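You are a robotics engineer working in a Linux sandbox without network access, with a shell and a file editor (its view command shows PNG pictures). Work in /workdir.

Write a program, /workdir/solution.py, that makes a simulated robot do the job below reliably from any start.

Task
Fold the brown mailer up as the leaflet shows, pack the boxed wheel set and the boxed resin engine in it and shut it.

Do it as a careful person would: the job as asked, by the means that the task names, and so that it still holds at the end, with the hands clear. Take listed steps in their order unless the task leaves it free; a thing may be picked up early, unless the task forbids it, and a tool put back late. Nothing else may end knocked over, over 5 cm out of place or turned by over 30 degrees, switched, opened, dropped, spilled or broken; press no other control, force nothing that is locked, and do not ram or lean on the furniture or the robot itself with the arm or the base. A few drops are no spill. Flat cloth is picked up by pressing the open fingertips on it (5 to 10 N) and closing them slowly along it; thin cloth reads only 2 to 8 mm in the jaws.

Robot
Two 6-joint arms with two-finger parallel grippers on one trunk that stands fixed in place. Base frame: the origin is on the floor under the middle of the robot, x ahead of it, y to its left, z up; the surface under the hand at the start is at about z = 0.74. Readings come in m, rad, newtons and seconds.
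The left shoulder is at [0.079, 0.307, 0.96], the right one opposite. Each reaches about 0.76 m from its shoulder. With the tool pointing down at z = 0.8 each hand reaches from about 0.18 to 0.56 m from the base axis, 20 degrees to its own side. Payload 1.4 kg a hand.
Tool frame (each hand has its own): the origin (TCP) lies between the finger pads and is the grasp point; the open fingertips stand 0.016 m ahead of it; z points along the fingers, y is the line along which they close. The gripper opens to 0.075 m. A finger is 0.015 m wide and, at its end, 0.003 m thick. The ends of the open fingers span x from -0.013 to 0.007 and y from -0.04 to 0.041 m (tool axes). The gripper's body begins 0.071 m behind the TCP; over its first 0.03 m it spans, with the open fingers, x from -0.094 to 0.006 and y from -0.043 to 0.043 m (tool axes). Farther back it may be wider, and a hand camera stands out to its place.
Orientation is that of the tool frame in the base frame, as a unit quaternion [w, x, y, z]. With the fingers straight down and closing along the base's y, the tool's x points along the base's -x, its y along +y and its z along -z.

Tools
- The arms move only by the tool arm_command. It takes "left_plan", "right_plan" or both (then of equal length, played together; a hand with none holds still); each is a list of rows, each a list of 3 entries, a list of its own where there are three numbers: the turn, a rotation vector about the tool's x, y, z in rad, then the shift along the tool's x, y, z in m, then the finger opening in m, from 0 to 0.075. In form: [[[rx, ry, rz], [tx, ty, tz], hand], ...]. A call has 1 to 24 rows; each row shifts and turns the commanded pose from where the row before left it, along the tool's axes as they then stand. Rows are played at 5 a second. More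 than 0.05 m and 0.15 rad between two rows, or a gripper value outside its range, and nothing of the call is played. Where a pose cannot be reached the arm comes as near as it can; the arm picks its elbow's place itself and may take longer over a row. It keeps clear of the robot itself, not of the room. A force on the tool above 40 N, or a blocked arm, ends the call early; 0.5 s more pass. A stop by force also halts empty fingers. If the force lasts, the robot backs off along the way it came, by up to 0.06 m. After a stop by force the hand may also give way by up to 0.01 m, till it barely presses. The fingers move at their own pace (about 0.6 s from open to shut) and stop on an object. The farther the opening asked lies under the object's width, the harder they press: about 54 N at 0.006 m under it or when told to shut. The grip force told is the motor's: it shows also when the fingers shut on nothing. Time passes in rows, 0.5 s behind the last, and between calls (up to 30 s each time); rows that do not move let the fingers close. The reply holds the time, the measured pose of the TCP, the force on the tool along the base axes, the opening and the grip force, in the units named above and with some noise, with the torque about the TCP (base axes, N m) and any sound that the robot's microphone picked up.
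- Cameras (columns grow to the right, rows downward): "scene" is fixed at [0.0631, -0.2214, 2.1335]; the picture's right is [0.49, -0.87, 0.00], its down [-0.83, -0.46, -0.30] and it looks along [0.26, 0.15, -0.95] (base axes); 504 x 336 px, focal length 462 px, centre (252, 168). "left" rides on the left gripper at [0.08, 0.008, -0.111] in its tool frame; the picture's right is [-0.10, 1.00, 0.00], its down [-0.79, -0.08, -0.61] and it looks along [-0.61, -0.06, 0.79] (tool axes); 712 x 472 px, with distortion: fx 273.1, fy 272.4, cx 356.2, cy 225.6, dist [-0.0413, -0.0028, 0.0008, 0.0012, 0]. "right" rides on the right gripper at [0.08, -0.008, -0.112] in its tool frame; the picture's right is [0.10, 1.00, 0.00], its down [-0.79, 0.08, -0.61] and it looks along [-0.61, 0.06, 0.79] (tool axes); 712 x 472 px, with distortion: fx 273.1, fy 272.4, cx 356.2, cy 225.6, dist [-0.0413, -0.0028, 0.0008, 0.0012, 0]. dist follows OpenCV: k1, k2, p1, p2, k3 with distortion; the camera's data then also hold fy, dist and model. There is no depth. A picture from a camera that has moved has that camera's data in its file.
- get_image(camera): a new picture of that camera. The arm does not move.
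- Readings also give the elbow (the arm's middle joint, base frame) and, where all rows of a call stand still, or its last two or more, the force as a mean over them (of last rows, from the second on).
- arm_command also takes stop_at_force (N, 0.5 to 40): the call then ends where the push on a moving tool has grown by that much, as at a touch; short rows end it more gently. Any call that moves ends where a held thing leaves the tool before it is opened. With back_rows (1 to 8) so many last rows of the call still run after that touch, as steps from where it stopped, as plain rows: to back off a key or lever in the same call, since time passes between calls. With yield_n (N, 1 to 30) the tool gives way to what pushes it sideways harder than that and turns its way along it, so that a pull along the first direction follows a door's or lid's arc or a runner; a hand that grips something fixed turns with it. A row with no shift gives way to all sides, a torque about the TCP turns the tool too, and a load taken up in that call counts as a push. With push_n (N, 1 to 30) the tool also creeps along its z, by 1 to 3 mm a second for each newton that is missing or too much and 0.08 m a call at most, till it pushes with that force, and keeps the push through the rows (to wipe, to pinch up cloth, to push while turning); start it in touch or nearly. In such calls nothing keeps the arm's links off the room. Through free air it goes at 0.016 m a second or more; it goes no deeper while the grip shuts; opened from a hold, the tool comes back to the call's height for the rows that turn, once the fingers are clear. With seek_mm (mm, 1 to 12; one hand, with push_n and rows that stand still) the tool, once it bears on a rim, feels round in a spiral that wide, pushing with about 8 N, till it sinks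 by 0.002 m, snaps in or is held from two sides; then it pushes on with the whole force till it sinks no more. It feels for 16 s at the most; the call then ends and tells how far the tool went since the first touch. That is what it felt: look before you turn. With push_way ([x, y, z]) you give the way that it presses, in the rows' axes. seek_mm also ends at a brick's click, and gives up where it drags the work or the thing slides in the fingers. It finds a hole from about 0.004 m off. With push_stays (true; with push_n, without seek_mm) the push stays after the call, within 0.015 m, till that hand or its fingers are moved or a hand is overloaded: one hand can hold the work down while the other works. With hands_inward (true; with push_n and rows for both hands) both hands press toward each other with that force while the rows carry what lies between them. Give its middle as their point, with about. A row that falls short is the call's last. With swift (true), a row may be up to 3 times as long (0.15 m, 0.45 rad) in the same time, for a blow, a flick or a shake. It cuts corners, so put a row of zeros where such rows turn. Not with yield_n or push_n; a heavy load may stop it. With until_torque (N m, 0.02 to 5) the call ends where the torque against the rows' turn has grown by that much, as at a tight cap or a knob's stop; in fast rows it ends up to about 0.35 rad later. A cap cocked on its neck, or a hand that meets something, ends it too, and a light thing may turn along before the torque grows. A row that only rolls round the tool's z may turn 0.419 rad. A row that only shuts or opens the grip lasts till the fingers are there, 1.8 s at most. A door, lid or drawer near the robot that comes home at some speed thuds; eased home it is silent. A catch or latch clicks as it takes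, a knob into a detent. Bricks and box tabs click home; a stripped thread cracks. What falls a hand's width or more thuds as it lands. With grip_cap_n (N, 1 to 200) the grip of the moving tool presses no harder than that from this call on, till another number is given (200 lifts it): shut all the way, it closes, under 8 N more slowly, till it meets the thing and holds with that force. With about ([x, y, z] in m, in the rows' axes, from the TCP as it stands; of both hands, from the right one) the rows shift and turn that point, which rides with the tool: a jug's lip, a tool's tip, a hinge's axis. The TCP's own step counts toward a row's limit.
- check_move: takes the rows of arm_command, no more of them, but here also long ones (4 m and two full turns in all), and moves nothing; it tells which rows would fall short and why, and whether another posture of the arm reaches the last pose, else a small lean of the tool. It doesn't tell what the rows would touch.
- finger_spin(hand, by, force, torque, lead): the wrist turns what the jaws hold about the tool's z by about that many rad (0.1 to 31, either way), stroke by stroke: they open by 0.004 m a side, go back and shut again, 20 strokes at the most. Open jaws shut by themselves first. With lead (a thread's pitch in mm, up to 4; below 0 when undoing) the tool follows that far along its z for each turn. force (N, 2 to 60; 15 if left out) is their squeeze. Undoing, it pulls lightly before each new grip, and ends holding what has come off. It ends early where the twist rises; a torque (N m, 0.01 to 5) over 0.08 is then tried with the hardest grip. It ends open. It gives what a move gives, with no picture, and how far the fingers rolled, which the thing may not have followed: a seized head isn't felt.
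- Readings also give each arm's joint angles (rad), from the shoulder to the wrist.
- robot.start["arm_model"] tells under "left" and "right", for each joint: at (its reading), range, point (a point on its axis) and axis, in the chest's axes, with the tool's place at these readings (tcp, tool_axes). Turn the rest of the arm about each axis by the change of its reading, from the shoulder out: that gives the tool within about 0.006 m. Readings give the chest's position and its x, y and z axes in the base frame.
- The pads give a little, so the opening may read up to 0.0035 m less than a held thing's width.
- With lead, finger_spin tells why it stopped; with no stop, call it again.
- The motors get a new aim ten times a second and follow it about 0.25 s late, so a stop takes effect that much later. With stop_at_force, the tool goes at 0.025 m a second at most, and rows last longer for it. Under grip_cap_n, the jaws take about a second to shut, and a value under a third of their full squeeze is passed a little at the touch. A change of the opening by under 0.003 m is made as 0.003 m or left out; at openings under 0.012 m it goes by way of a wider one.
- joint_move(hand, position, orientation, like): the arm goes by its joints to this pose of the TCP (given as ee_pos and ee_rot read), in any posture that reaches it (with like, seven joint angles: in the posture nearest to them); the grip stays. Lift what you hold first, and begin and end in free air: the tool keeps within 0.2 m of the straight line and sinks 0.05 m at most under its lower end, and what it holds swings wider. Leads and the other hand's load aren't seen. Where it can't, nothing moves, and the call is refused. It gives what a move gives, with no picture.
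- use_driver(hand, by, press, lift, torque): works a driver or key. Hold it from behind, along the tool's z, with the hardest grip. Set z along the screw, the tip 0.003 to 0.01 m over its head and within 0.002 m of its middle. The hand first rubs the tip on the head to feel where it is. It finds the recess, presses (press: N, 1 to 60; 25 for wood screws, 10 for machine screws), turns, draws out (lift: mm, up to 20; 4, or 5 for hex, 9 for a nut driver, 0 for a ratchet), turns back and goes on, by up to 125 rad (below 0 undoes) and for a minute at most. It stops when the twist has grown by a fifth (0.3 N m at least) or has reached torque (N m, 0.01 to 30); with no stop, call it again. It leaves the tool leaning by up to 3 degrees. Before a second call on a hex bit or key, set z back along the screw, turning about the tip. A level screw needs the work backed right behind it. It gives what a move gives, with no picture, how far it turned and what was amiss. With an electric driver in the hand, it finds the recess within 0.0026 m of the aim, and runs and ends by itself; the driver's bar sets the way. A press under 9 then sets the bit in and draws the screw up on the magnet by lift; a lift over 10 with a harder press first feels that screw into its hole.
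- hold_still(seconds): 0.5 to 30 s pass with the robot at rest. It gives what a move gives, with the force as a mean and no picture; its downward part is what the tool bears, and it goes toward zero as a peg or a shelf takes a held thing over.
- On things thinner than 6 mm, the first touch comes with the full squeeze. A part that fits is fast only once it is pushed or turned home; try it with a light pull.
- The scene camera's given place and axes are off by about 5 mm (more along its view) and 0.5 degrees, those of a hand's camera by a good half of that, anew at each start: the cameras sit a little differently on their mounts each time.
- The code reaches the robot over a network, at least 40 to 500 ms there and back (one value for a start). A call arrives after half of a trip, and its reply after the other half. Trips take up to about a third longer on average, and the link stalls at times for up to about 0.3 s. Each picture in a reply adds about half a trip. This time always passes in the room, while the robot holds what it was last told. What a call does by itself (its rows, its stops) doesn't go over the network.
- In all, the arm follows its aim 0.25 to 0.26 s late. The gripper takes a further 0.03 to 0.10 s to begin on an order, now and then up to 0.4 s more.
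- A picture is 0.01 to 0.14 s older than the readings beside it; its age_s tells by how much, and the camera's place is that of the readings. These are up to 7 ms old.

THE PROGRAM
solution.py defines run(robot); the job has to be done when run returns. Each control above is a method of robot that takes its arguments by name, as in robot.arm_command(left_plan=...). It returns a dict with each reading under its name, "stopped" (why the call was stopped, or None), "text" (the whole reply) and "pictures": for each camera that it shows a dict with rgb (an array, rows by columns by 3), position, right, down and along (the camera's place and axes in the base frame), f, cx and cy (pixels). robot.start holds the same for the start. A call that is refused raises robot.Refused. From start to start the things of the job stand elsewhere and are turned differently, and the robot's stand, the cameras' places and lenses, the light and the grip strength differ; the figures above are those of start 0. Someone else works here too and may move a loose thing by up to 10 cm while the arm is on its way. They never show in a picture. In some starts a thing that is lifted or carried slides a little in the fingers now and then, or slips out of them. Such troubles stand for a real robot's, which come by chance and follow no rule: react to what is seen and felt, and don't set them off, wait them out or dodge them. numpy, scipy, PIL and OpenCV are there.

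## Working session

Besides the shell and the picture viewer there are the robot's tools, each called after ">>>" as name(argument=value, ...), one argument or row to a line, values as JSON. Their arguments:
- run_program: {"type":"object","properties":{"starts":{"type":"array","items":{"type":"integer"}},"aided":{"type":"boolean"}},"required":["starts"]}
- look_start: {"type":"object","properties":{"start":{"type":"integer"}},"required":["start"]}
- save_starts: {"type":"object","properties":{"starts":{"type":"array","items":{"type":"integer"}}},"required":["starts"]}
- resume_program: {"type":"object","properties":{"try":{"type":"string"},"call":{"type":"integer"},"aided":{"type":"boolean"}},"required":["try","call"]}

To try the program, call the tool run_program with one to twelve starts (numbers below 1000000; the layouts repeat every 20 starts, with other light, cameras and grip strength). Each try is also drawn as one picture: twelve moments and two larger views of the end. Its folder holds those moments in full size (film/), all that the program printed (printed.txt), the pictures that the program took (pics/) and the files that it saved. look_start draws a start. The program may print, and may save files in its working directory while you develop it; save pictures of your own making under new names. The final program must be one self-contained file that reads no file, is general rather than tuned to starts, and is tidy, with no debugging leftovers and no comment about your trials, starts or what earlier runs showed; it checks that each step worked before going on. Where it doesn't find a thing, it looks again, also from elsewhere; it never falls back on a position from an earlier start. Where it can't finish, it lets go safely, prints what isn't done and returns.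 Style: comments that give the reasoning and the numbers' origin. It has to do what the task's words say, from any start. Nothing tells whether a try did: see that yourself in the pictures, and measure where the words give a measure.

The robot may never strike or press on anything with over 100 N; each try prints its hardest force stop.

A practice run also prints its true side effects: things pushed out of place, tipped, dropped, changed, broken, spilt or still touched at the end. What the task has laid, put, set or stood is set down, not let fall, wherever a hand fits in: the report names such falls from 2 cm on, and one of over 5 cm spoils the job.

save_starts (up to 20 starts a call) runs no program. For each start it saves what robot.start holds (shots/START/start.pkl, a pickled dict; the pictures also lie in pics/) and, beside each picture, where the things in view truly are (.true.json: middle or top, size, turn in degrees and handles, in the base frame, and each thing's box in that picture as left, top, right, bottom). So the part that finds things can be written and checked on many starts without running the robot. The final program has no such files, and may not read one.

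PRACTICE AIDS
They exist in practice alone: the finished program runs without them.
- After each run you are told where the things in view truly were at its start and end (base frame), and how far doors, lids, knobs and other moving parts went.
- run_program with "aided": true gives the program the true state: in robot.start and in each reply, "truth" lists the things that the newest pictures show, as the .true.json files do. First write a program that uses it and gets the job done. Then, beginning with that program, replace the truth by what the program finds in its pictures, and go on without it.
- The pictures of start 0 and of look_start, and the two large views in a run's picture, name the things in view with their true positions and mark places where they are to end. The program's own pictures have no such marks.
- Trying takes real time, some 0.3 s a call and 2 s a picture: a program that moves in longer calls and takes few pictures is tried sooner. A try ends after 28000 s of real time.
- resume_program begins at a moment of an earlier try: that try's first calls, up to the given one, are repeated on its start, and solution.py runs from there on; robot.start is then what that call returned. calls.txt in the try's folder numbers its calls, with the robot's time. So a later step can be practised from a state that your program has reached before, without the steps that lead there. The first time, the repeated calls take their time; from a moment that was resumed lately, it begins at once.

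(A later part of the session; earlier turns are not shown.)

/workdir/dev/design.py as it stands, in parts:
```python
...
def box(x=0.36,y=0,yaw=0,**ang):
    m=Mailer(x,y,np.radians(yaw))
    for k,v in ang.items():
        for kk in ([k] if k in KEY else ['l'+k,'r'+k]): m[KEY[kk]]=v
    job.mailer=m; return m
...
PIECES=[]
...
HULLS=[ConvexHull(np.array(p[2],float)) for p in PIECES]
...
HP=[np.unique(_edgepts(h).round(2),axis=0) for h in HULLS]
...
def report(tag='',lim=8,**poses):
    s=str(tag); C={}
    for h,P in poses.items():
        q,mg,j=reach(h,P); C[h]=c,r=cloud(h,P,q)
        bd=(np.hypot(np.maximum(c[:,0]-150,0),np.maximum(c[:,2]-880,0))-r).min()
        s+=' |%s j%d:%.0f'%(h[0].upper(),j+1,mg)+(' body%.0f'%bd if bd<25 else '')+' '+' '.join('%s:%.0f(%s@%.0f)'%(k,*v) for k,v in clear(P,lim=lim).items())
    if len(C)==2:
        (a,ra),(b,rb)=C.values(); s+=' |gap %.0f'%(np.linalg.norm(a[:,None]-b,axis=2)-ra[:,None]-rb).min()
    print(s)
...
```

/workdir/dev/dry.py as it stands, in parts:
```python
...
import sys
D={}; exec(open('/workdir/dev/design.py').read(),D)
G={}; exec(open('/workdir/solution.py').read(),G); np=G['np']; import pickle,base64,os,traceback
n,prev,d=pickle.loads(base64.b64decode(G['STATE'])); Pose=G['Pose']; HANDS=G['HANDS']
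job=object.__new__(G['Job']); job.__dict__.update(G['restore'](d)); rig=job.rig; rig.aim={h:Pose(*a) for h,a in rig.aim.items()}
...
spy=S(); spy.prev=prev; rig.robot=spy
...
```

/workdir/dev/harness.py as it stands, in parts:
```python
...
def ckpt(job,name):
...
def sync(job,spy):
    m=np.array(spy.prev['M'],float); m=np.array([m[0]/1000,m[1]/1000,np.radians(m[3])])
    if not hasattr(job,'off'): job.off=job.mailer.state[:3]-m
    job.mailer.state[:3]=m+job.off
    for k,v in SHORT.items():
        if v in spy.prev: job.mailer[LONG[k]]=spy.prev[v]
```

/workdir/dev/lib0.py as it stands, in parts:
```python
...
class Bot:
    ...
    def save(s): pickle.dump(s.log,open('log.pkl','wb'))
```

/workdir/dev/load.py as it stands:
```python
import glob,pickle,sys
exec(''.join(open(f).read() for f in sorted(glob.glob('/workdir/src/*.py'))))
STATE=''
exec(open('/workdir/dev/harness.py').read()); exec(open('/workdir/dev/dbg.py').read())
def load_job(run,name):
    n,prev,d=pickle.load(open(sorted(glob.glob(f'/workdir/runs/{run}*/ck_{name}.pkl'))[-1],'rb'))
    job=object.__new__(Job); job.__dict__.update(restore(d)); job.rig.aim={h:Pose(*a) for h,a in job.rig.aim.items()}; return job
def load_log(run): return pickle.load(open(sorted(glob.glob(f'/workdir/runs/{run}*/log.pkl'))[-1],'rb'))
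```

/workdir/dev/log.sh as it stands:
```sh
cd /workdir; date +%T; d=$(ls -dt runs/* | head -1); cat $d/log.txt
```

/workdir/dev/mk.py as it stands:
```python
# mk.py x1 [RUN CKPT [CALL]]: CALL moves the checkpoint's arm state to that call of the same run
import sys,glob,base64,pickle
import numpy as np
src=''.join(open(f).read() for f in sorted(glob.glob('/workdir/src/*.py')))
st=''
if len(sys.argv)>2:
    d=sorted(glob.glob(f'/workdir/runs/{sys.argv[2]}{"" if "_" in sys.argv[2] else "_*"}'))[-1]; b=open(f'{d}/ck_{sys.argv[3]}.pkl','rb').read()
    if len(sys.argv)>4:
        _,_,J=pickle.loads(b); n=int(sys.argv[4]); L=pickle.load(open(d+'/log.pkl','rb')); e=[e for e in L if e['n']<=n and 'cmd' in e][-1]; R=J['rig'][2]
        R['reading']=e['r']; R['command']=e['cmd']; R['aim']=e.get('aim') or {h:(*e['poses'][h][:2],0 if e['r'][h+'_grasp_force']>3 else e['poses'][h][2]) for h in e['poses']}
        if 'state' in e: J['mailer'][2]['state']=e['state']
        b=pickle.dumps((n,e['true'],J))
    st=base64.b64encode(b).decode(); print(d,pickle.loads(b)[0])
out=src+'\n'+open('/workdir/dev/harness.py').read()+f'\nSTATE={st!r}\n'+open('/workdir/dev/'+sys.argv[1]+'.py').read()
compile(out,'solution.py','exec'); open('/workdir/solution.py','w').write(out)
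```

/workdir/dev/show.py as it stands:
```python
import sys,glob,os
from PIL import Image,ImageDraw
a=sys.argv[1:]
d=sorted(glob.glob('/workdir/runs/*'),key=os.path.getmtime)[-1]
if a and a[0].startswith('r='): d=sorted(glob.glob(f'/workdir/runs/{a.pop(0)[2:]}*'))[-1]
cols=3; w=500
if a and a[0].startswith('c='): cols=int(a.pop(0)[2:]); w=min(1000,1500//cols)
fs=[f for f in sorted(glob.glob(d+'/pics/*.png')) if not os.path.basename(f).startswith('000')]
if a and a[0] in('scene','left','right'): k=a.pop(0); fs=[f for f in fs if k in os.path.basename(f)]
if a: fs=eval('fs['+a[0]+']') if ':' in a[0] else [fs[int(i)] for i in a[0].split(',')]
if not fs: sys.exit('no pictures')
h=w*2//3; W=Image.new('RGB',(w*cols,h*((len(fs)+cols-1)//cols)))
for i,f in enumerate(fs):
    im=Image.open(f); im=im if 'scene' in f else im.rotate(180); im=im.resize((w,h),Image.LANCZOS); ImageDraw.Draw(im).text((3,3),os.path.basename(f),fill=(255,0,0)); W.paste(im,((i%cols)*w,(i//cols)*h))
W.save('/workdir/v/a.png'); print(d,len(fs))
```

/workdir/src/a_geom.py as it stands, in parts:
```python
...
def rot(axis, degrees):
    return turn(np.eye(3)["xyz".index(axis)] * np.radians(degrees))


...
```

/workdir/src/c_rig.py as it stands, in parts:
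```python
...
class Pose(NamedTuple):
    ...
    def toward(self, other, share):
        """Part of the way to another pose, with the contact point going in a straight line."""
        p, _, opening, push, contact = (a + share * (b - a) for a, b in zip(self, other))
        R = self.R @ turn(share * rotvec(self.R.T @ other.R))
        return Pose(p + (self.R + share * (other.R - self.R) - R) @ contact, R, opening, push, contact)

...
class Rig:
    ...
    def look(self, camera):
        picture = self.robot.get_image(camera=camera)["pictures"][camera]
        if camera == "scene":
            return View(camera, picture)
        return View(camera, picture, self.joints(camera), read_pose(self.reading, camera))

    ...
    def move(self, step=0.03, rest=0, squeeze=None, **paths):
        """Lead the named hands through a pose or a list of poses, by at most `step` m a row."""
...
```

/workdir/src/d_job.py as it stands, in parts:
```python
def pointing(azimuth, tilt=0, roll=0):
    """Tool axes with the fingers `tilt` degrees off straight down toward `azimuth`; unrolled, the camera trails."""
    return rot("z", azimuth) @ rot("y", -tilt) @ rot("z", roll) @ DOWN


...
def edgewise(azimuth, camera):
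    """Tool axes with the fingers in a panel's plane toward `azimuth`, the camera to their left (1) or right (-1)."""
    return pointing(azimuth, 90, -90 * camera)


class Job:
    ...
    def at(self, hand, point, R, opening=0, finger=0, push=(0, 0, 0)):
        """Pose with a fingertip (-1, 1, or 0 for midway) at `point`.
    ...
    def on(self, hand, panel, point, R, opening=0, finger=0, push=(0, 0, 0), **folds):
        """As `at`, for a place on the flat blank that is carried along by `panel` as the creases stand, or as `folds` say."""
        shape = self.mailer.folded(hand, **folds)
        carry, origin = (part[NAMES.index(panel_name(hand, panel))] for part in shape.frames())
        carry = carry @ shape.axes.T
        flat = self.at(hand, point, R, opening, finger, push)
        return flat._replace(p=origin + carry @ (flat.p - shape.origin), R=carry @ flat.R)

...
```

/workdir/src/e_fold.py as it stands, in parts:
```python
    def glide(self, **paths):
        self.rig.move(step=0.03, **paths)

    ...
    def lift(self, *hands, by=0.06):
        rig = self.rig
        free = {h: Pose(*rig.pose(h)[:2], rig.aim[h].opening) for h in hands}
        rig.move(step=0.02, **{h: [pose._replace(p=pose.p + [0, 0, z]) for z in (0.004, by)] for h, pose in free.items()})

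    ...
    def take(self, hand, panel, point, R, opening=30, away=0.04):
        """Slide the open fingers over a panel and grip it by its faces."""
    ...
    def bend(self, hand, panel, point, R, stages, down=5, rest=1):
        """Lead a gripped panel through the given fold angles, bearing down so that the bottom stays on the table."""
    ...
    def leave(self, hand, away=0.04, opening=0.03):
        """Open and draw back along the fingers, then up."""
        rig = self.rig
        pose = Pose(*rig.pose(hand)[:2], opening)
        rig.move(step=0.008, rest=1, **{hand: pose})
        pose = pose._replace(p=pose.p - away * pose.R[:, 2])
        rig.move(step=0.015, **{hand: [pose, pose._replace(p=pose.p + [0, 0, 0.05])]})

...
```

```bash
cd /workdir && sh dev/log.sh; python3 dev/show.py right -3:
```

```text
17:25:07
125  R -37,163,81|-37,193,75 F0.3,-0.3,-1.2 g30/0  
126  R -21,155,45|-21,185,38 F0.4,-0.3,-1.3 g30/0  
127  R -20,170,41 F0.1,-0.1,-0.3 g2/56  
128  R -20,80,102 F-0.8,-1.7,-0.2 g2/57 M=(369,-33,0,2,0) ri=24 rt=-2 ro=90 
129  R -20,80,102 F-0.8,-1.7,-0.2 g2/57  
130  R -20,120,97 F-0.1,-0.5,-0.3 g2/57 M=(368,-33,0,2,0) ri=36 ro=64 
131  R -22,94,93|-22,144,99 F-0.0,-0.1,-0.1 g50/0 ri=49 rt=-1 ro=48 
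132  R -22,51,61|-22,100,70 F-0.1,-0.7,-1.1 g50/1 ri=95 rt=5 ro=65 
133  R -22,125,71|-22,132,72 F-0.9,-6.6,-3.1 g7/22 ri=89 ro=25 
134 pic right  
CKPT grip 134
135  R -22,140,70 F-0.7,-4.9,-2.6 g2/57 ri=85 rt=3 ro=20 
136  R -22,147,53 F-0.2,-1.6,-1.5 g2/57 ri=98 rt=4 ro=5 
137  R -22,146,45 F0.5,1.4,-5.2 g2/57 ri=108 ro=0 rt=3 
138  R -21,145,44 F1.1,3.9,-10.0 g2/57 ri=113 lo=0 rt=1 
139  R -21,138,40 F1.5,6.6,-10.9 g2/58 ri=122 rt=0 
140  R -21,135,37 F1.8,9.2,-13.4 g2/57 ri=127 
141  R -21,135,37 F1.8,9.2,-13.3 g2/57  
142 pic right  
CKPT creased 142
143  R -22,140,55 F-0.5,-1.5,-0.3 g2/57 ri=104 rt=3 ro=9 
144  R -21,119,53|-21,146,66 F-0.1,-0.2,-0.8 g30/0 ri=90 rt=2 ro=18 
145  R -19,105,50|-19,159,75 F-0.0,0.4,-1.3 g60/0 ri=77 ro=19 
146  R -28,76,160|-28,130,186 F-0.1,-0.1,0.1 g60/0 ri=73 ro=20 
147 pic right  
CKPT end 147
/workdir/runs/059_start16 3
```

```bash
cd /workdir && cat > dev/x1.py <<'E'
def experiment(job,spy):
    rig=job.rig; at=job.at; h,o='right','left'
    spy.verbose=True; sync(job,spy)
    R=edgewise(-85,-1); x=-20
    def G(y,w,outer,top,inner=0): return job.on(h,'top',(x,y,0),R,w,outer=outer,top=top,inner=inner)
    g=('inner',(x,180),R)
    job.take(h,*g); job.bend(h,*g,[dict(outer=93,top=0,inner=-5)],down=0,rest=5)
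    rig.move(step=0.005,rest=2,**{h:G(180,7,93,-5)})
    rig.move(step=0.005,rest=2,**{h:G(159,7,93,-5)})
    rig.move(step=0.005,rest=3,**{h:G(159,0,93,-5)}); rig.look(h)
    ckpt(job,'grip')
    for a in((70,30),(45,60),(30,80),(20,95),(15,110),(7,123)):
        rig.move(step=0.008,rest=2,**{h:G(159,0,*a)})
    rig.move(step=0.008,rest=10,**{h:G(159,0,*a)}); rig.look(h)
    ckpt(job,'creased')
    rig.move(step=0.008,rest=2,**{h:G(159,0,50,65)})
    rig.move(step=0.008,rest=2,**{h:G(165,30,50,65)})
    job.leave(h,0.07,0.06); rig.look(h)
E
python3 dev/mk.py x1 058 end && python3 dev/dry.py | grep -v "near r:r"
```

```text
/workdir/runs/058_start16 124
body 88 gap 13 rig.move(step=0.008,rest=2,**{h:G(159,0,*a)})
body 88 gap 13 rig.move(step=0.008,rest=10,**{h:G(159,0,*a)}); ri
dry ok, 36 s
```

>>> resume_program(
  try="058_start16",
  call=124,
  aided=true,
)

```text
start 16: the program ran to its end; ended at 285 s after 21 calls; force stops 0; side effects: swap mailer is still touched; picture: runs/060_start16/film.png
truly, at the start (base frame, m): brown mailer middle [0.39, -0.045, 0.741], turned -90.0 degrees; boxed wheel set middle [0.571, 0.189, 0.749], turned -130.0 degrees; brown mailer inside top [0.394, -0.045, 0.743], turned -90.0 degrees; boxed resin engine middle [0.573, -0.282, 0.749], turned -49.0 degrees; brown mailer right inner wall middle [0.39, -0.239, 0.741], turned to 0.0 degrees (shut 90.0, open 0.0); brown mailer right wall top middle [0.39, -0.205, 0.741], turned to 0.0 degrees (shut 90.0, open 0.0); brown mailer right front ear middle [0.303, -0.16, 0.741], turned to -0.0 degrees (shut 90.0, open 0.0); brown mailer left inner wall middle [0.389, 0.149, 0.741], turned to 0.0 degrees (shut 90.0, open 0.0); folded blue t-shirt middle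 [0.56, 0.653, 0.771], turned -89.0 degrees; brown mailer right outer wall middle [0.39, -0.17, 0.741], turned to -0.0 degrees (shut 90.0, open 0.0); folded blue t-shirt middle [0.563, 0.657, 0.75], turned -91.0 degrees; brown mailer left wall top middle [0.389, 0.115, 0.741], turned to 0.0 degrees (shut 90.0, open 0.0)
truly, at the end (base frame, m): brown mailer middle [0.368, -0.033, 0.741], turned -88.0 degrees; boxed wheel set middle [0.571, 0.189, 0.749], turned -130.0 degrees; brown mailer inside top [0.372, -0.033, 0.743], turned -88.0 degrees; boxed resin engine middle [0.573, -0.282, 0.749], turned -49.0 degrees; brown mailer left outer wall middle [0.364, 0.092, 0.742], turned to 0.5 degrees (shut 90.0, open 0.0); brown mailer left front ear middle [0.277, 0.079, 0.742], turned to 0.3 degrees (shut 90.0, open 0.0); brown mailer left wall top middle [0.362, 0.127, 0.742], turned to -0.5 degrees (shut 90.0, open 0.0); brown mailer left back ear middle [0.44, 0.072, 0.773], turned to 59.8 degrees (shut 90.0, open 0.0); brown mailer front wall middle [0.281, -0.036, 0.742], turned to 0.1 degrees (shut 90.0, open 0.0); brown mailer back wall middle [0.454, -0.03, 0.754], turned to 22.5 degrees (shut 90.0, open 0.0); brown mailer left inner wall middle [0.361, 0.159, 0.753], turned to 21.0 degrees (shut 90.0, open 0.0); brown mailer right inner wall middle [0.374, -0.191, 0.799], turned to 66.8 degrees (shut 90.0, open 0.0); brown mailer right wall top middle [0.374, -0.188, 0.767], turned to 1.5 degrees (shut 90.0, open 0.0); brown mailer right outer wall middle [0.373, -0.156, 0.753], turned to 22.2 degrees (shut 90.0, open 0.0); brown mailer left lid wing middle [0.53, 0.078, 0.787], turned to 0.7 degrees (shut 90.0, open 0.0); brown mailer lid middle [0.534,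 -0.027, 0.787], turned to -0.1 degrees (shut 90.0, open 0.0)
truly, parts that move: brown mailer right inner wall turns from 90 (shut) to 0 (open) degrees: 0 at the start, 0 to 122.1 on the way, 66.8 at the end; brown mailer right wall top turns from 90 (shut) to 0 (open) degrees: 0 at the start, -3.2 to 7.5 on the way, 1.5 at the end; brown mailer right front ear turns from 90 (shut) to 0 (open) degrees: -0 at the start, -0 to 0.1 on the way, 0.1 at the end; brown mailer left inner wall turns from 90 (shut) to 0 (open) degrees: 0 at the start, 0 to 21 on the way, 21 at the end; brown mailer right outer wall turns from 90 (shut) to 0 (open) degrees: -0 at the start, -0 to 82.5 on the way, 22.2 at the end; brown mailer left wall top turns from 90 (shut) to 0 (open) degrees: 0 at the start, -0.5 to 0 on the way, -0.5 at the end; brown mailer left outer wall turns from 90 (shut) to 0 (open) degrees: 0.6 at the start, 0.5 to 0.6 on the way, 0.5 at the end; brown mailer left front ear turns from 90 (shut) to 0 (open) degrees: 0.3 at the start, 0.3 to 0.3 on the way, 0.3 at the end
```

```bash
cd /workdir && sh dev/log.sh; python3 dev/show.py right -3:
```

```text
17:31:13
125  R -25,160,68|-25,190,62 F-0.1,0.1,0.5 g30/0  
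126  R -21,152,29|-21,181,22 F-0.1,0.1,0.6 g30/0  
127  R -23,165,25 F0.2,0.4,1.5 g2/56  
128  R -23,100,87 F-0.1,-2.2,0.1 g2/57 ri=11 rt=-2 ro=82 
129  R -23,97,87|-23,103,87 F-0.0,-2.1,-0.3 g6/2 ri=22 rt=-3 ro=79 
130  R -23,104,81|-23,111,82 F0.2,-4.1,-9.4 g7/5 ri=30 rt=-2 ro=72 
131  R -23,110,82 F-0.0,-4.7,-9.7 g2/47 ri=24 rt=-3 ro=73 
132 pic right  
CKPT grip 132
133  R -23,129,72 F-0.3,-2.6,-4.2 g2/47 ri=50 rt=1 ro=54 
134  R -23,146,53 F-0.2,-1.6,-1.9 g2/47 ri=72 rt=3 ro=33 
135  R -23,152,39 F-0.0,-0.6,-1.4 g2/47 ri=87 rt=4 ro=20 
136  R -23,154,30 F0.2,-0.0,-1.7 g2/47 ri=98 rt=6 ro=12 
137  R -23,153,24 F0.3,0.6,-1.4 g2/47 ri=111 rt=7 ro=8 
138  R -23,153,15 F0.3,1.2,-1.2 g2/47 ri=121 rt=8 ro=1 
139  R -23,153,14 F0.3,1.0,-1.1 g2/47 ri=122 ro=0 
140 pic right  
CKPT creased 140
141  R -23,142,56 F-0.2,-1.7,-0.7 g2/47 ri=79 rt=3 ro=36 
142  R -21,119,53|-21,146,66 F0.1,-0.2,-0.8 g30/0 ri=76 rt=2 lo=0 ro=32 
143  R -21,104,49|-20,159,75 F-0.1,0.3,-0.9 g60/0 ri=71 ro=26 
144  R -28,74,160|-28,129,186 F0.0,0.2,-0.1 g60/0 ri=67 ro=22 
145 pic right  
CKPT end 145
/workdir/runs/060_start16 3
```

```bash
cd /workdir && cat >> dev/design.py <<'E'
def hgap(P,Q):
    best=99
    for A,B in((P,Q),(Q,P)):
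        W=np.vstack([(hp+[0,s*A.opening*500,0])@A.R.T+A.p*1000 for (_,s,_),hp in zip(PIECES,HP)])
        for (n,s,_),h in zip(PIECES,HULLS):
            L=(W-B.p*1000)@B.R-[0,s*B.opening*500,0]; best=min(best,(L@h.equations[:,:3].T+h.equations[:,3]).max(1).min())
    return round(best)
E
sed -i "s/s+=' |gap %.0f'%(np.linalg.norm(a\[:,None\]-b,axis=2)-ra\[:,None\]-rb).min()/s+=' |gap %.0f hg %d'%((np.linalg.norm(a[:,None]-b,axis=2)-ra[:,None]-rb).min(),hgap(*poses.values()))/" dev/design.py
cat > dev/d1.py <<'E'
exec(open('/workdir/dev/design.py').read())
for right in(dict(rfe=65,rbe=65,ro=48,ri=50),dict(rfe=90,rbe=90,ro=90,rt=90,ri=90)):
  box(0.346,-0.066,2,F=85,B=86,lfe=90,lbe=90,lo=90,lt=57,li=123,**right)
  A=at('left',(-5,90,32),pointing(0,24),10)
  for xb in(-10,5):
    for lean,t in((40,24),(48,24),(48,15),(55,24)):
        B=at('right',(xb,-82,1),rot('x',-lean)@pointing(0,t))
        report((xb,lean,t),lim=6,left=A,right=B)
E
python3 dev/d1.py | sed 's/|L.*|R/|R/'
```

```text
(-10, 40, 24) |R j3:38 table:-2(f-1@0) bot:-1(f+1@0) F:1(palm@114) lfe:4(f+1@3) lo:5(f+1@-4) li:2(f+1@3) |gap 4 hg 1
(-10, 48, 24) |R j3:35 table:-2(f-1@0) bot:-1(f-1@0) F:0(palm@114) lfe:4(f+1@0) lo:5(f+1@-5) li:2(f+1@2) |gap 18 hg 11
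(-10, 48, 15) |R j3:42 table:-2(f-1@0) bot:-1(f+1@0) B:-2(palm@89) L:-2(palm@88) lfe:4(f+1@0) lo:5(f+1@-6) li:3(f+1@0) |gap 15 hg 11
(-10, 55, 24) |R j4:25 table:-2(f-1@0) bot:-1(f+1@0) F:-3(rod@136) lfe:4(f+1@0) lo:5(f+1@-6) li:3(f+1@1) ri:2(cyl@234) |gap 20 hg 15
(5, 40, 24) |R j3:41 table:-2(f-1@0) bot:-1(f+1@0) B:0(palm@86) L:0(palm@86) lfe:5(f+1@5) lbe:4(f+1@0) lo:5(f+1@-4) li:2(f+1@3) |gap 3 hg 0
(5, 48, 24) |R j3:38 table:-2(f-1@0) bot:-1(f-1@0) F:3(rod@130) B:-1(palm@87) L:0(palm@86) lfe:6(f+1@4) lbe:5(f+1@0) lo:5(f+1@-5) li:3(f+1@2) |gap 14 hg 9
(5, 48, 15) |R j3:45 table:-2(f-1@0) bot:-1(f+1@0) F:5(rod@128) B:-15(palm@100) L:-15(palm@101) lbe:5(f+1@0) lo:5(f+1@-6) li:3(f+1@0) |gap 16 hg 12
(5, 55, 24) |R j4:29 table:-2(f-1@0) bot:-1(f+1@0) F:-5(rod@139) B:-1(palm@87) L:0(palm@87) lbe:5(f+1@0) lo:5(f+1@-6) li:3(f+1@1) ri:2(cyl@235) |gap 18 hg 13
(-10, 40, 24) |R j3:38 table:-2(f-1@0) bot:-1(f+1@0) F:1(palm@114) lfe:4(f+1@3) lo:5(f+1@-4) li:2(f+1@3) |gap 4 hg 1
(-10, 48, 24) |R j3:35 table:-2(f-1@0) bot:-1(f-1@0) F:0(palm@114) lfe:4(f+1@0) lo:5(f+1@-5) li:2(f+1@2) |gap 18 hg 11
(-10, 48, 15) |R j3:42 table:-2(f-1@0) bot:-1(f+1@0) B:-2(palm@89) L:-2(palm@88) lfe:4(f+1@0) lo:5(f+1@-6) li:3(f+1@0) |gap 15 hg 11
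(-10, 55, 24) |R j4:25 table:-2(f-1@0) bot:-1(f+1@0) F:-3(rod@136) lfe:4(f+1@0) lo:5(f+1@-6) li:3(f+1@1) |gap 20 hg 15
(5, 40, 24) |R j3:41 table:-2(f-1@0) bot:-1(f+1@0) B:0(palm@86) L:0(palm@86) lfe:5(f+1@5) lbe:4(f+1@0) lo:5(f+1@-4) li:2(f+1@3) |gap 3 hg 0
(5, 48, 24) |R j3:38 table:-2(f-1@0) bot:-1(f-1@0) F:3(rod@130) B:-1(palm@87) L:0(palm@86) lfe:6(f+1@4) lbe:5(f+1@0) lo:5(f+1@-5) li:3(f+1@2) |gap 14 hg 9
(5, 48, 15) |R j3:45 table:-2(f-1@0) bot:-1(f+1@0) F:5(rod@128) B:-15(palm@100) L:-15(palm@101) lbe:5(f+1@0) lo:5(f+1@-6) li:3(f+1@0) |gap 16 hg 12
(5, 55, 24) |R j4:29 table:-2(f-1@0) bot:-1(f+1@0) F:-5(rod@139) B:-1(palm@87) L:0(palm@87) lbe:5(f+1@0) lo:5(f+1@-6) li:3(f+1@1) |gap 18 hg 13
```

```bash
cd /workdir && cat > dev/x1.py <<'E'
def experiment(job,spy):
    rig=job.rig; at=job.at; h,o='left','right'
    spy.verbose=True; sync(job,spy)
    def P(z,w): return at(h,(-5,90,z),pointing(0,24),w)
    def Q(y,z,f=0): return at(o,(-3,-y,z),rot('x',-45)@pointing(0,24),0,0,(0,0,-f))
    def S(z,f=0): return at(h,(-15,88,z),toward(8,-12,180),0,0,(0,0,-f))
    rig.move(step=0.006,rest=1,**{h:[P(18,15),P(34,15)]}); rig.move(step=0.006,rest=3,**{h:P(34,0)})
    job.leave(o,0.02,0.04); sync(job,spy)
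    job.glide(**{o:[Q(-30,100),Q(20,70)]})
    rig.move(step=0.01,**{o:[Q(60,15),Q(74,6)]})
    rig.move(step=0.004,rest=2,**{o:[Q(85,5),Q(84,1),Q(83,1,8)]}); rig.look(o); sync(job,spy)
    ckpt(job,'in')
    rig.move(step=0.006,rest=2,**{h:P(34,22)})
    rig.move(step=0.01,**{h:[P(85,22),S(85)]}); sync(job,spy)
    rig.move(step=0.004,rest=2,**{h:S(68)}); rig.look(h)
    ckpt(job,'ridge')
    for f in(5,10,15,20,25,30):
        rig.move(step=0.004,rest=4,**{h:S(65,f)})
    rig.look(o); rig.look(h)
    ckpt(job,'pressed')
    job.lift(h)
    rig.move(step=0.006,**{o:[Q(82,6),Q(60,15)]})
    rig.look(o)
E
python3 dev/mk.py x1 050 deep && python3 dev/dry.py | head
```

```text
/workdir/runs/050_start16 237
near r:L:4(palm@82) r:T:4(palm@81) r:rw:4(palm@83) job.glide(**{o:[Q(-30,100),Q(20,70)]})
near r:B:3(palm@84) r:L:3(palm@83) rig.move(step=0.01,**{o:[Q(60,15),Q(74,6)]})
near r:table:-3(f-1@0) r:B:3(palm@84) r:L:3(palm@83) rig.move(step=0.004,rest=2,**{o:[Q(85,5),Q(84,1),Q
body 20 gap 13 rig.move(step=0.004,rest=2,**{o:[Q(85,5),Q(84,1),Q
near l:L:-4(u-1@73) l:T:-11(palm@97) l:lw:0(u-1@66) r:table:-3(f-1@0) r:B:3(palm@84) r:L:3(palm@83) rig.move(step=0.01,**{h:[P(85,22),S(85)]}); sync(j
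near l:L:-6(palm@92) l:T:-11(palm@97) l:lw:-6(u-1@82) r:table:-3(f-1@0) r:B:3(palm@84) r:L:3(palm@83) rig.move(step=0.004,rest=2,**{h:S(68)}); rig.look(
near l:L:-9(palm@95) l:T:-11(palm@98) l:lw:-5(u-1@84) r:table:-3(f-1@0) r:B:3(palm@84) r:L:3(palm@83) rig.move(step=0.004,rest=4,**{h:S(65,f)})
near r:table:-3(f-1@0) r:B:3(palm@84) r:L:3(palm@83) 0.02, **{h: [pose._replace(p=pose.p  < job.lift(h)
near r:B:3(palm@83) r:L:3(palm@82) rig.move(step=0.006,**{o:[Q(82,6),Q(60,15)]})
dry ok, 39 s
```

```bash
cd /workdir && sed -i 's/toward(8,-12,180)/toward(10,-8,135)/; s/(-15,88,z)/(-20,88,z)/' dev/x1.py && python3 dev/mk.py x1 050 deep && python3 dev/dry.py | cut -c1-90 | tail -n +4
```

```text
/workdir/runs/050_start16 237
body 20 gap 13 rig.move(step=0.004,rest=2,**{o:[Q(85,5),Q(84,1),Q
near l:T:-1(palm@110) r:table:-3(f-1@0) r:B:3(palm@84) r:L:3(palm@83) rig.move(step=0.01,*
near l:L:-1(palm@87) l:T:-1(palm@87) r:table:-3(f-1@0) r:B:3(palm@84) r:L:3(palm@83) rig.m
near l:L:-4(palm@90) l:T:-4(palm@89) r:table:-3(f-1@0) r:B:3(palm@84) r:L:3(palm@83) rig.m
near r:table:-3(f-1@0) r:B:3(palm@84) r:L:3(palm@83) 0.02, **{h: [pose._replace(p=pose.p  
near r:B:3(palm@83) r:L:3(palm@82) rig.move(step=0.006,**{o:[Q(82,6),Q(60,15)]})
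dry ok, 40 s
```

```bash
cd /workdir && sed -i 's/toward(10,-8,135)/toward(13,-8,125)/; s/(-20,88,z)/(-23,88,z)/' dev/x1.py && python3 dev/mk.py x1 050 deep && python3 dev/dry.py | cut -c1-60 | tail -n +4
```

```text
/workdir/runs/050_start16 237
body 20 gap 13 rig.move(step=0.004,rest=2,**{o:[Q(85,5),Q(84
body 48 gap 11 rig.move(step=0.004,rest=4,**{h:S(65,f)})
body 47 gap 13 rig.move(step=0.02, **{h: [pose._replace(p=po
near r:B:3(palm@83) r:L:3(palm@82) rig.move(step=0.006,**{o:
dry ok, 40 s
```

>>> resume_program(
  try="050_start16",
  call=237,
  aided=true,
)

```text
start 16: the program ran to its end; ended at 573 s after 23 calls; force stops 0; side effects: none; picture: runs/061_start16/film.png
truly, at the start (base frame, m): brown mailer middle [0.39, -0.045, 0.741], turned -90.0 degrees; boxed wheel set middle [0.571, 0.189, 0.749], turned -130.0 degrees; brown mailer inside top [0.394, -0.045, 0.743], turned -90.0 degrees; boxed resin engine middle [0.573, -0.282, 0.749], turned -49.0 degrees; brown mailer right inner wall middle [0.39, -0.239, 0.741], turned to 0.0 degrees (shut 90.0, open 0.0); brown mailer right wall top middle [0.39, -0.205, 0.741], turned to 0.0 degrees (shut 90.0, open 0.0); brown mailer right front ear middle [0.303, -0.16, 0.741], turned to -0.0 degrees (shut 90.0, open 0.0); brown mailer left inner wall middle [0.389, 0.149, 0.741], turned to 0.0 degrees (shut 90.0, open 0.0); folded blue t-shirt middle [0.56, 0.653, 0.771], turned -89.0 degrees; brown mailer right outer wall middle [0.39, -0.17, 0.741], turned to -0.0 degrees (shut 90.0, open 0.0); folded blue t-shirt middle [0.563, 0.657, 0.75], turned -91.0 degrees; brown mailer left wall top middle [0.389, 0.115, 0.741], turned to 0.0 degrees (shut 90.0, open 0.0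)
truly, at the end (base frame, m): brown mailer middle [0.351, -0.041, 0.741], turned -89.0 degrees; boxed wheel set middle [0.571, 0.189, 0.749], turned -130.0 degrees; boxed resin engine middle [0.573, -0.282, 0.749], turned -49.0 degrees; brown mailer front wall middle [0.288, -0.042, 0.772], turned to 78.6 degrees (shut 90.0, open 0.0); brown mailer left front ear middle [0.311, 0.054, 0.776], turned to 77.4 degrees (shut 90.0, open 0.0); brown mailer back wall middle [0.415, -0.04, 0.772], turned to 76.7 degrees (shut 90.0, open 0.0); brown mailer left back ear middle [0.389, 0.056, 0.776], turned to 75.9 degrees (shut 90.0, open 0.0); brown mailer left inner wall middle [0.349, 0.063, 0.805], turned to 73.8 degrees (shut 90.0, open 0.0); brown mailer left outer wall middle [0.349, 0.073, 0.766], turned to 50.2 degrees (shut 90.0, open 0.0); brown mailer left wall top middle [0.349, 0.093, 0.793], turned to 40.2 degrees (shut 90.0, open 0.0); brown mailer left lid wing middle [0.438, 0.066, 0.855], turned to -11.5 degrees (shut 90.0, open 0.0); brown mailer lid middle [0.435, -0.039, 0.856], turned to -0.9 degrees (shut 90.0, open 0.0); brown mailer right front ear middle [0.31, -0.145, 0.775], turned to 55.1 degrees (shut 90.0, open 0.0); brown mailer right back ear middle [0.394, -0.141, 0.776], turned to 64.6 degrees (shut 90.0, open 0.0); brown mailer right outer wall middle [0.353, -0.166, 0.742], turned to 0.1 degrees (shut 90.0, open 0.0); brown mailer tuck flap middle [0.456, -0.039, 0.936], turned to 0.2 degrees (shut 90.0, open 0.0)
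truly, parts that move: brown mailer right inner wall turns from 90 (shut) to 0 (open) degrees: 0 at the start, 0 to 63.5 on the way, 13.7 at the end; brown mailer right wall top turns from 90 (shut) to 0 (open) degrees: 0 at the start, -5.4 to 0.5 on the way, -1.4 at the end; brown mailer right front ear turns from 90 (shut) to 0 (open) degrees: -0 at the start, -5.9 to 115 on the way, 55.1 at the end; brown mailer left inner wall turns from 90 (shut) to 0 (open) degrees: 0 at the start, 0 to 136.7 on the way, 73.8 at the end; brown mailer right outer wall turns from 90 (shut) to 0 (open) degrees: -0 at the start, -2 to 1.1 on the way, 0.1 at the end; brown mailer left wall top turns from 90 (shut) to 0 (open) degrees: 0 at the start, -5.6 to 75.1 on the way, 40.2 at the end; brown mailer left front ear turns from 90 (shut) to 0 (open) degrees: -0 at the start, -5.9 to 128 on the way, 77.4 at the end; brown mailer left outer wall turns from 90 (shut) to 0 (open) degrees: -0 at the start, -0.3 to 90.7 on the way, 50.2 at the end
```

```bash
cd /workdir && sh dev/log.sh; python3 dev/show.py -5:
```

```text
17:59:08
238  L -4,82,32|-4,98,32 F-0.2,-0.0,1.0 g15/1 M=(347,-63,3,1,1) li=121 lt=48 ro=1 F=81 
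239  L -5,88,32|-5,96,32 F0.0,-0.3,0.6 g8/54 M=(346,-64,3,2,1) li=123 lt=56 F=82 
240  R 11,76,33|12,115,34 F4.1,-0.9,-5.8 g40/0 M=(346,-63,3,1,1) lt=57 rbe=65 rfe=55 
241  R -1,73,98|-0,112,98 F1.2,-0.3,-1.9 g40/0 B=91 
242  R -4,-16,67 F0.2,-1.1,-1.0 M=(347,-63,3,2,1) li=122 L=-2 rw=-1 
243  R -3,-72,8 F0.4,-2.6,-3.3 M=(351,-60,3,3,1) 
244  R -1,-83,5 F0.2,-2.1,-10.8 M=(353,-58,3,3,1) lt=58 
245 pic right  
CKPT in 245
246  L -3,79,35|-3,101,35 F0.3,-0.3,-1.0 g22/0 M=(352,-57,0,3,0) lt=50 li=119 B=82 L=-1 
247  L -21,87,86 F0.2,-0.2,-0.8  
248  L -23,88,69 F0.2,-0.2,-0.6  
249 pic left  
CKPT ridge 249
250  L -23,88,67 F0.4,-0.3,-6.6 li=118 
251  L -24,87,66 F0.3,-0.3,-11.0 li=110 lt=60 F=81 B=81 
252  L -23,88,65 F0.0,-0.2,-15.5 li=105 lt=66 lo=89 lfe=89 lbe=89 F=82 B=82 
253  L -24,89,65 F-0.1,-0.1,-20.1 li=101 lt=70 
254  L -24,89,64 F-0.2,-0.1,-24.7 li=97 lt=74 
255  L -26,92,59 F-0.7,0.1,-27.6 li=96 lt=75 
256 pic right  
257 pic left  
CKPT pressed 257
258  L -25,90,121 F-0.0,-0.1,-0.6 li=105 lt=66 
259  R -5,-57,15 F0.4,-2.2,-2.2 M=(351,-41,0,1,0) F=79 lfe=77 B=77 lbe=76 li=74 lo=50 lt=40 ro=0 
260 pic right  
CKPT end 260
/workdir/runs/061_start16 5
```

```bash
cd /workdir && cat > dev/x1.py <<'E'
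def experiment(job,spy):
    rig=job.rig; at=job.at; h,o='left','right'
    spy.verbose=True; sync(job,spy)
    def Q(y,z,f=0): return at(o,(-7,-y,z),rot('x',-45)@pointing(0,24),0,0,(0,0,-f))
    def S(z,f=0): return at(h,(-23,85,z),toward(13,-8,125),0,0,(0,0,-f))
    rig.move(step=0.004,rest=1,**{h:[S(70),S(67),S(66,8)]})
    rig.move(step=0.004,rest=2,**{o:[Q(77,9),Q(84,9)]})
    rig.move(step=0.004,rest=2,**{o:Q(90,9)})
    for f in(12,16,20,24,28,32):
        rig.move(step=0.004,rest=4,**{h:S(65,f)})
        if spy.prev['lt']>82: break
    rig.look(o); rig.look(h)
    ckpt(job,'pressed')
    job.lift(h)
    rig.move(step=0.006,**{o:[Q(80,12),Q(70,25)]})
    rig.look(o)
E
python3 dev/mk.py x1 061 ridge && python3 dev/dry.py | cut -c1-60
```

```text
/workdir/runs/061_start16 249
near r:table:-3(f-1@0) r:F:3(palm@114) rig.move(step=0.004,r
body 27 gap 4 rig.move(step=0.004,rest=2,**{o:[Q(77,9),Q(84,
body 42 gap 3 rig.move(step=0.004,rest=2,**{o:Q(90,9)})
body 67 gap 3 rig.move(step=0.004,rest=4,**{h:S(65,f)})
body 64 gap 2 rig.move(step=0.004,rest=4,**{h:S(65,f)})
body 60 gap 2 rig.move(step=0.004,rest=4,**{h:S(65,f)})
body 56 gap 3 rig.move(step=0.004,rest=4,**{h:S(65,f)})
body 52 gap 3 rig.move(step=0.004,rest=4,**{h:S(65,f)})
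body 48 gap 4 rig.move(step=0.004,rest=4,**{h:S(65,f)})
body 45 gap 3 rig.move(step=0.02, **{h: [pose._replace(p=pos
body 42 gap 14 rig.move(step=0.006,**{o:[Q(80,12),Q(70,25)]}
dry ok, 23 s
```

>>> resume_program(
  try="061_start16",
  call=249,
  aided=true,
)

```text
start 16: the program ran to its end; ended at 563 s after 4 calls; force stops 0; side effects: swap mailer is still touched; swap mailer left roll is still touched; swap mailer left inner is still touched; picture: runs/062_start16/film.png
truly, at the start (base frame, m): brown mailer middle [0.39, -0.045, 0.741], turned -90.0 degrees; boxed wheel set middle [0.571, 0.189, 0.749], turned -130.0 degrees; brown mailer inside top [0.394, -0.045, 0.743], turned -90.0 degrees; boxed resin engine middle [0.573, -0.282, 0.749], turned -49.0 degrees; brown mailer right inner wall middle [0.39, -0.239, 0.741], turned to 0.0 degrees (shut 90.0, open 0.0); brown mailer right wall top middle [0.39, -0.205, 0.741], turned to 0.0 degrees (shut 90.0, open 0.0); brown mailer right front ear middle [0.303, -0.16, 0.741], turned to -0.0 degrees (shut 90.0, open 0.0); brown mailer left inner wall middle [0.389, 0.149, 0.741], turned to 0.0 degrees (shut 90.0, open 0.0); folded blue t-shirt middle [0.56, 0.653, 0.771], turned -89.0 degrees; brown mailer right outer wall middle [0.39, -0.17, 0.741], turned to -0.0 degrees (shut 90.0, open 0.0); folded blue t-shirt middle [0.563, 0.657, 0.75], turned -91.0 degrees; brown mailer left wall top middle [0.389, 0.115, 0.741], turned to 0.0 degrees (shut 90.0, open 0.0)
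truly, at the end (base frame, m): brown mailer middle [0.353, -0.056, 0.741], turned -87.0 degrees; boxed wheel set middle [0.571, 0.189, 0.749], turned -130.0 degrees; boxed resin engine middle [0.573, -0.282, 0.749], turned -49.0 degrees; brown mailer left inner wall middle [0.348, 0.026, 0.778], turned to 113.8 degrees (shut 90.0, open 0.0); brown mailer left wall top middle [0.348, 0.034, 0.806], turned to 57.0 degrees (shut 90.0, open 0.0); brown mailer left outer wall middle [0.348, 0.037, 0.773], turned to 89.8 degrees (shut 90.0, open 0.0); brown mailer left front ear middle [0.312, 0.032, 0.775], turned to 89.5 degrees (shut 90.0, open 0.0); brown mailer front wall middle [0.292, -0.06, 0.772], turned to 81.2 degrees (shut 90.0, open 0.0); brown mailer back wall middle [0.414, -0.053, 0.773], turned to 81.3 degrees (shut 90.0, open 0.0); brown mailer left lid wing middle [0.427, 0.052, 0.857], turned to -11.5 degrees (shut 90.0, open 0.0); brown mailer lid middle [0.428, -0.052, 0.858], turned to -1.1 degrees (shut 90.0, open 0.0); brown mailer right back ear middle [0.397, -0.155, 0.775], turned to 64.7 degrees (shut 90.0, open 0.0); brown mailer right front ear middle [0.318, -0.163, 0.774], turned to 55.1 degrees (shut 90.0, open 0.0); brown mailer tuck flap middle [0.442, -0.052, 0.939], turned to 0.2 degrees (shut 90.0, open 0.0); brown mailer right outer wall middle [0.359, -0.181, 0.742], turned to 0.6 degrees (shut 90.0, open 0.0); brown mailer right lid wing middle [0.434, -0.158, 0.858], turned to -1.1 degrees (shut 90.0, open 0.0)
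truly, parts that move: brown mailer right inner wall turns from 90 (shut) to 0 (open) degrees: 0 at the start, 0 to 13.8 on the way, 13.8 at the end; brown mailer right wall top turns from 90 (shut) to 0 (open) degrees: 0 at the start, -1.4 to 0 on the way, -1.4 at the end; brown mailer right front ear turns from 90 (shut) to 0 (open) degrees: -0 at the start, -0 to 64.7 on the way, 55.1 at the end; brown mailer left inner wall turns from 90 (shut) to 0 (open) degrees: 0 at the start, 0 to 123.2 on the way, 113.8 at the end; brown mailer right outer wall turns from 90 (shut) to 0 (open) degrees: -0 at the start, -0 to 1.2 on the way, 0.6 at the end; brown mailer left wall top turns from 90 (shut) to 0 (open) degrees: 0 at the start, 0 to 57.7 on the way, 57 at the end; brown mailer left outer wall turns from 90 (shut) to 0 (open) degrees: 90.5 at the start, 89.6 to 90.5 on the way, 89.8 at the end; brown mailer left front ear turns from 90 (shut) to 0 (open) degrees: 90 at the start, 89.4 to 90 on the way, 89.5 at the end
EXC
```

```bash
cd /workdir && sh dev/log.sh; python3 dev/show.py -3:
```

```text
18:02:44
250  L -24,87,67 F0.2,-0.4,-8.9 li=113 lt=56 F=81 
251  R -6,-76,5 F0.1,-2.6,-2.0 li=111 lt=57 lfe=89 B=81 
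252  R -6,-80,4 F0.9,-4.6,-3.8 M=(353,-56,0,3,0) li=114 lfe=90 
253  L -24,87,67 F0.3,-0.5,-13.5  {'left hand out of reach, approached as far as the arm can': 'row 2 (row 2: the arm would meet the other arm; short by 0.006 m and 0.017 rad)'}
[('experiment', 'rig.move(step=0.004,rest=4,**{h:S(65,f)})'), ('move', 'self.play({h: rows + rows[-1:] * rest for h, rows in poses.i'), ('play', 'raise Trouble(f"a move ended early: {stop}")')] Trouble('a move ended early: left hand out of reach, approached as far as the arm can')
CKPT end 253
/workdir/runs/062_start16 1
```

```bash
cd /workdir && sed -i 's/toward(13,-8,125)/toward(13,-15,120)/; s/\[Q(77,9),Q(84,9)\]/[Q(77,14),Q(82,17)]/; s/Q(90,9)/Q(88,17)/; s/Q(80,12),Q(70,25)/Q(78,16),Q(70,25)/; s/rot(.x.,-45)/rot("x",-48)/' dev/x1.py && python3 dev/mk.py x1 061 ridge && python3 dev/dry.py | cut -c1-60
```

```text
/workdir/runs/061_start16 249
near r:table:-3(f-1@0) r:F:3(palm@114) rig.move(step=0.004,r
body 25 gap 12 rig.move(step=0.004,rest=2,**{o:[Q(77,14),Q(8
body 43 gap 9 rig.move(step=0.004,rest=2,**{o:Q(88,17)})
body 70 gap 4 rig.move(step=0.004,rest=4,**{h:S(65,f)})
body 66 gap 3 rig.move(step=0.004,rest=4,**{h:S(65,f)})
body 61 gap 5 rig.move(step=0.004,rest=4,**{h:S(65,f)})
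body 56 gap 5 rig.move(step=0.004,rest=4,**{h:S(65,f)})
body 51 gap 6 rig.move(step=0.004,rest=4,**{h:S(65,f)})
body 46 gap 10 rig.move(step=0.004,rest=4,**{h:S(65,f)})
body 44 gap 4 rig.move(step=0.02, **{h: [pose._replace(p=pos
dry ok, 24 s
```

```bash
cd /workdir && sed -i 's/toward(13,-15,120)/toward(22,-10,155)/; s/(-23,85,z)/(-18,86,z)/; s/\[S(70),S(67)/[S(76),S(70),S(67)/; s/^    rig.move(step=0.004,rest=1,\*\*{h:\[S(76)/    job.lift(h,by=0.01)\n&/' dev/x1.py && python3 dev/mk.py x1 061 ridge && python3 dev/dry.py | cut -c1-60
```

```text
/workdir/runs/061_start16 249
near r:table:-3(f-1@0) r:F:3(palm@114) {h: [pose._replace(p=
body 25 gap 14 rig.move(step=0.004,rest=4,**{h:S(65,f)})
body 20 gap 12 rig.move(step=0.004,rest=4,**{h:S(65,f)})
body 14 gap 9 rig.move(step=0.004,rest=4,**{h:S(65,f)})
body 9 gap 10 rig.move(step=0.004,rest=4,**{h:S(65,f)})
body 4 gap 16 rig.move(step=0.004,rest=4,**{h:S(65,f)})
body 0 gap 17 rig.move(step=0.004,rest=4,**{h:S(65,f)})
body 0 gap 16 rig.move(step=0.02, **{h: [pose._replace(p=pos
dry ok, 27 s
```

```bash
cd /workdir && sed -i 's/toward(22,-10,155)/toward(18,-14,145)/; s/(-18,86,z)/(-22,86,z)/' dev/x1.py && python3 dev/mk.py x1 061 ridge && python3 dev/dry.py | cut -c1-40
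```

```text
/workdir/runs/061_start16 249
near r:table:-3(f-1@0) r:F:3(palm@114) {
body 35 gap 11 rig.move(step=0.004,rest=
body 29 gap 10 rig.move(step=0.004,rest=
body 24 gap 5 rig.move(step=0.004,rest=4
body 19 gap 11 rig.move(step=0.004,rest=
body 14 gap 14 rig.move(step=0.004,rest=
body 9 gap 13 rig.move(step=0.004,rest=4
body 6 gap 13 rig.move(step=0.02, **{h: 
dry ok, 26 s
```

>>> resume_program(
  try="061_start16",
  call=249,
  aided=true,
)

```text
start 16: the program ran to its end; ended at 582 s after 15 calls; force stops 0; side effects: none; picture: runs/063_start16/film.png
truly, at the start (base frame, m): brown mailer middle [0.39, -0.045, 0.741], turned -90.0 degrees; boxed wheel set middle [0.571, 0.189, 0.749], turned -130.0 degrees; brown mailer inside top [0.394, -0.045, 0.743], turned -90.0 degrees; boxed resin engine middle [0.573, -0.282, 0.749], turned -49.0 degrees; brown mailer right inner wall middle [0.39, -0.239, 0.741], turned to 0.0 degrees (shut 90.0, open 0.0); brown mailer right wall top middle [0.39, -0.205, 0.741], turned to 0.0 degrees (shut 90.0, open 0.0); brown mailer right front ear middle [0.303, -0.16, 0.741], turned to -0.0 degrees (shut 90.0, open 0.0); brown mailer left inner wall middle [0.389, 0.149, 0.741], turned to 0.0 degrees (shut 90.0, open 0.0); folded blue t-shirt middle [0.56, 0.653, 0.771], turned -89.0 degrees; brown mailer right outer wall middle [0.39, -0.17, 0.741], turned to -0.0 degrees (shut 90.0, open 0.0); folded blue t-shirt middle [0.563, 0.657, 0.75], turned -91.0 degrees; brown mailer left wall top middle [0.389, 0.115, 0.741], turned to 0.0 degrees (shut 90.0, open 0.0)
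truly, at the end (base frame, m): brown mailer middle [0.345, -0.036, 0.741], turned -88.0 degrees; boxed wheel set middle [0.571, 0.189, 0.749], turned -130.0 degrees; brown mailer inside top [0.349, -0.036, 0.743], turned -88.0 degrees; boxed resin engine middle [0.573, -0.282, 0.749], turned -49.0 degrees; brown mailer front wall middle [0.283, -0.038, 0.772], turned to 78.6 degrees (shut 90.0, open 0.0); brown mailer left front ear middle [0.304, 0.058, 0.776], turned to 77.4 degrees (shut 90.0, open 0.0); brown mailer left inner wall middle [0.343, 0.068, 0.805], turned to 74.3 degrees (shut 90.0, open 0.0); brown mailer left back ear middle [0.382, 0.061, 0.776], turned to 75.9 degrees (shut 90.0, open 0.0); brown mailer back wall middle [0.409, -0.034, 0.772], turned to 76.7 degrees (shut 90.0, open 0.0); brown mailer left outer wall middle [0.342, 0.077, 0.766], turned to 50.2 degrees (shut 90.0, open 0.0); brown mailer left wall top middle [0.342, 0.098, 0.793], turned to 39.4 degrees (shut 90.0, open 0.0); brown mailer left lid wing middle [0.431, 0.071, 0.855], turned to -11.5 degrees (shut 90.0, open 0.0); brown mailer lid middle [0.43, -0.034, 0.856], turned to -0.9 degrees (shut 90.0, open 0.0); brown mailer right front ear middle [0.306, -0.141, 0.775], turned to 55.1 degrees (shut 90.0, open 0.0); brown mailer right back ear middle [0.39, -0.136, 0.776], turned to 64.6 degrees (shut 90.0, open 0.0); brown mailer tuck flap middle [0.45, -0.033, 0.936], turned to 0.2 degrees (shut 90.0, open 0.0)
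truly, parts that move: brown mailer right inner wall turns from 90 (shut) to 0 (open) degrees: 0 at the start, 0 to 0 on the way, 0 at the end; brown mailer right wall top turns from 90 (shut) to 0 (open) degrees: 0 at the start, 0 to 0 on the way, 0 at the end; brown mailer right front ear turns from 90 (shut) to 0 (open) degrees: -0 at the start, -0 to 55.1 on the way, 55.1 at the end; brown mailer left inner wall turns from 90 (shut) to 0 (open) degrees: 0 at the start, 0 to 118.6 on the way, 74.3 at the end; brown mailer right outer wall turns from 90 (shut) to 0 (open) degrees: -0 at the start, -0 to 0.6 on the way, 0.1 at the end; brown mailer left wall top turns from 90 (shut) to 0 (open) degrees: 0 at the start, 0 to 72.1 on the way, 39.4 at the end; brown mailer left outer wall turns from 90 (shut) to 0 (open) degrees: 90 at the start, 50.2 to 90 on the way, 50.2 at the end; brown mailer left front ear turns from 90 (shut) to 0 (open) degrees: 89.5 at the start, 77.4 to 89.5 on the way, 77.4 at the end
```

```bash
cd /workdir && sh dev/log.sh; python3 dev/show.py -3:
```

```text
18:12:38
250  L -22,87,80 F0.2,-0.1,-0.9  
251  L -22,87,65 F0.0,-0.1,-7.9 li=110 lt=59 F=81 
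252  R -6,-71,7 F-0.9,-2.1,0.2 li=102 lt=61 lfe=89 B=81 
253  R -7,-74,6 F-0.3,-3.7,-0.4 li=105 lo=89 
254  L -22,87,65 F0.1,-0.1,-12.2 li=103 lt=63 
255  L -22,88,64 F0.1,-0.1,-16.0 li=102 lt=64 
256  L -23,88,64 F-0.1,-0.0,-19.8 li=100 lt=66 
257  L -24,91,62 F-0.1,0.1,-23.2 li=98 lt=68 
258  L -25,93,58 F-0.6,0.5,-25.4 li=96 lt=70 
259  L -25,94,57 F-0.8,0.8,-29.1 li=95 lt=72 F=82 B=82 
260 pic right  
261 pic left li=94 
CKPT pressed 261
262  L -23,92,118 F0.3,-0.1,-0.5 M=(346,-36,0,2,0) li=81 lo=83 lfe=88 lt=44 ro=0 
263  R -9,-67,24 F0.3,-2.6,-2.6 M=(345,-36,0,2,0) F=79 lfe=77 li=74 B=77 lo=50 lt=39 
264 pic right lbe=76 
CKPT end 264
/workdir/runs/063_start16 3
```

```bash
cd /workdir && python3 - <<'E'
import glob,numpy as np
from PIL import Image
fs=sorted(glob.glob('runs/063_start16/pics/*.png'))[-3:-1]
ims=[Image.fromarray((255*(np.asarray(Image.open(f).convert('RGB').rotate(180).crop((206,150,506,400)).resize((720,600),Image.LANCZOS))/255.)**0.6).astype(np.uint8)) for f in fs]
W=Image.new('RGB',(1440,600)); [W.paste(im,(720*i,0)) for i,im in enumerate(ims)]; W.save('v/a.png')
E
```

```text
(no output)
```

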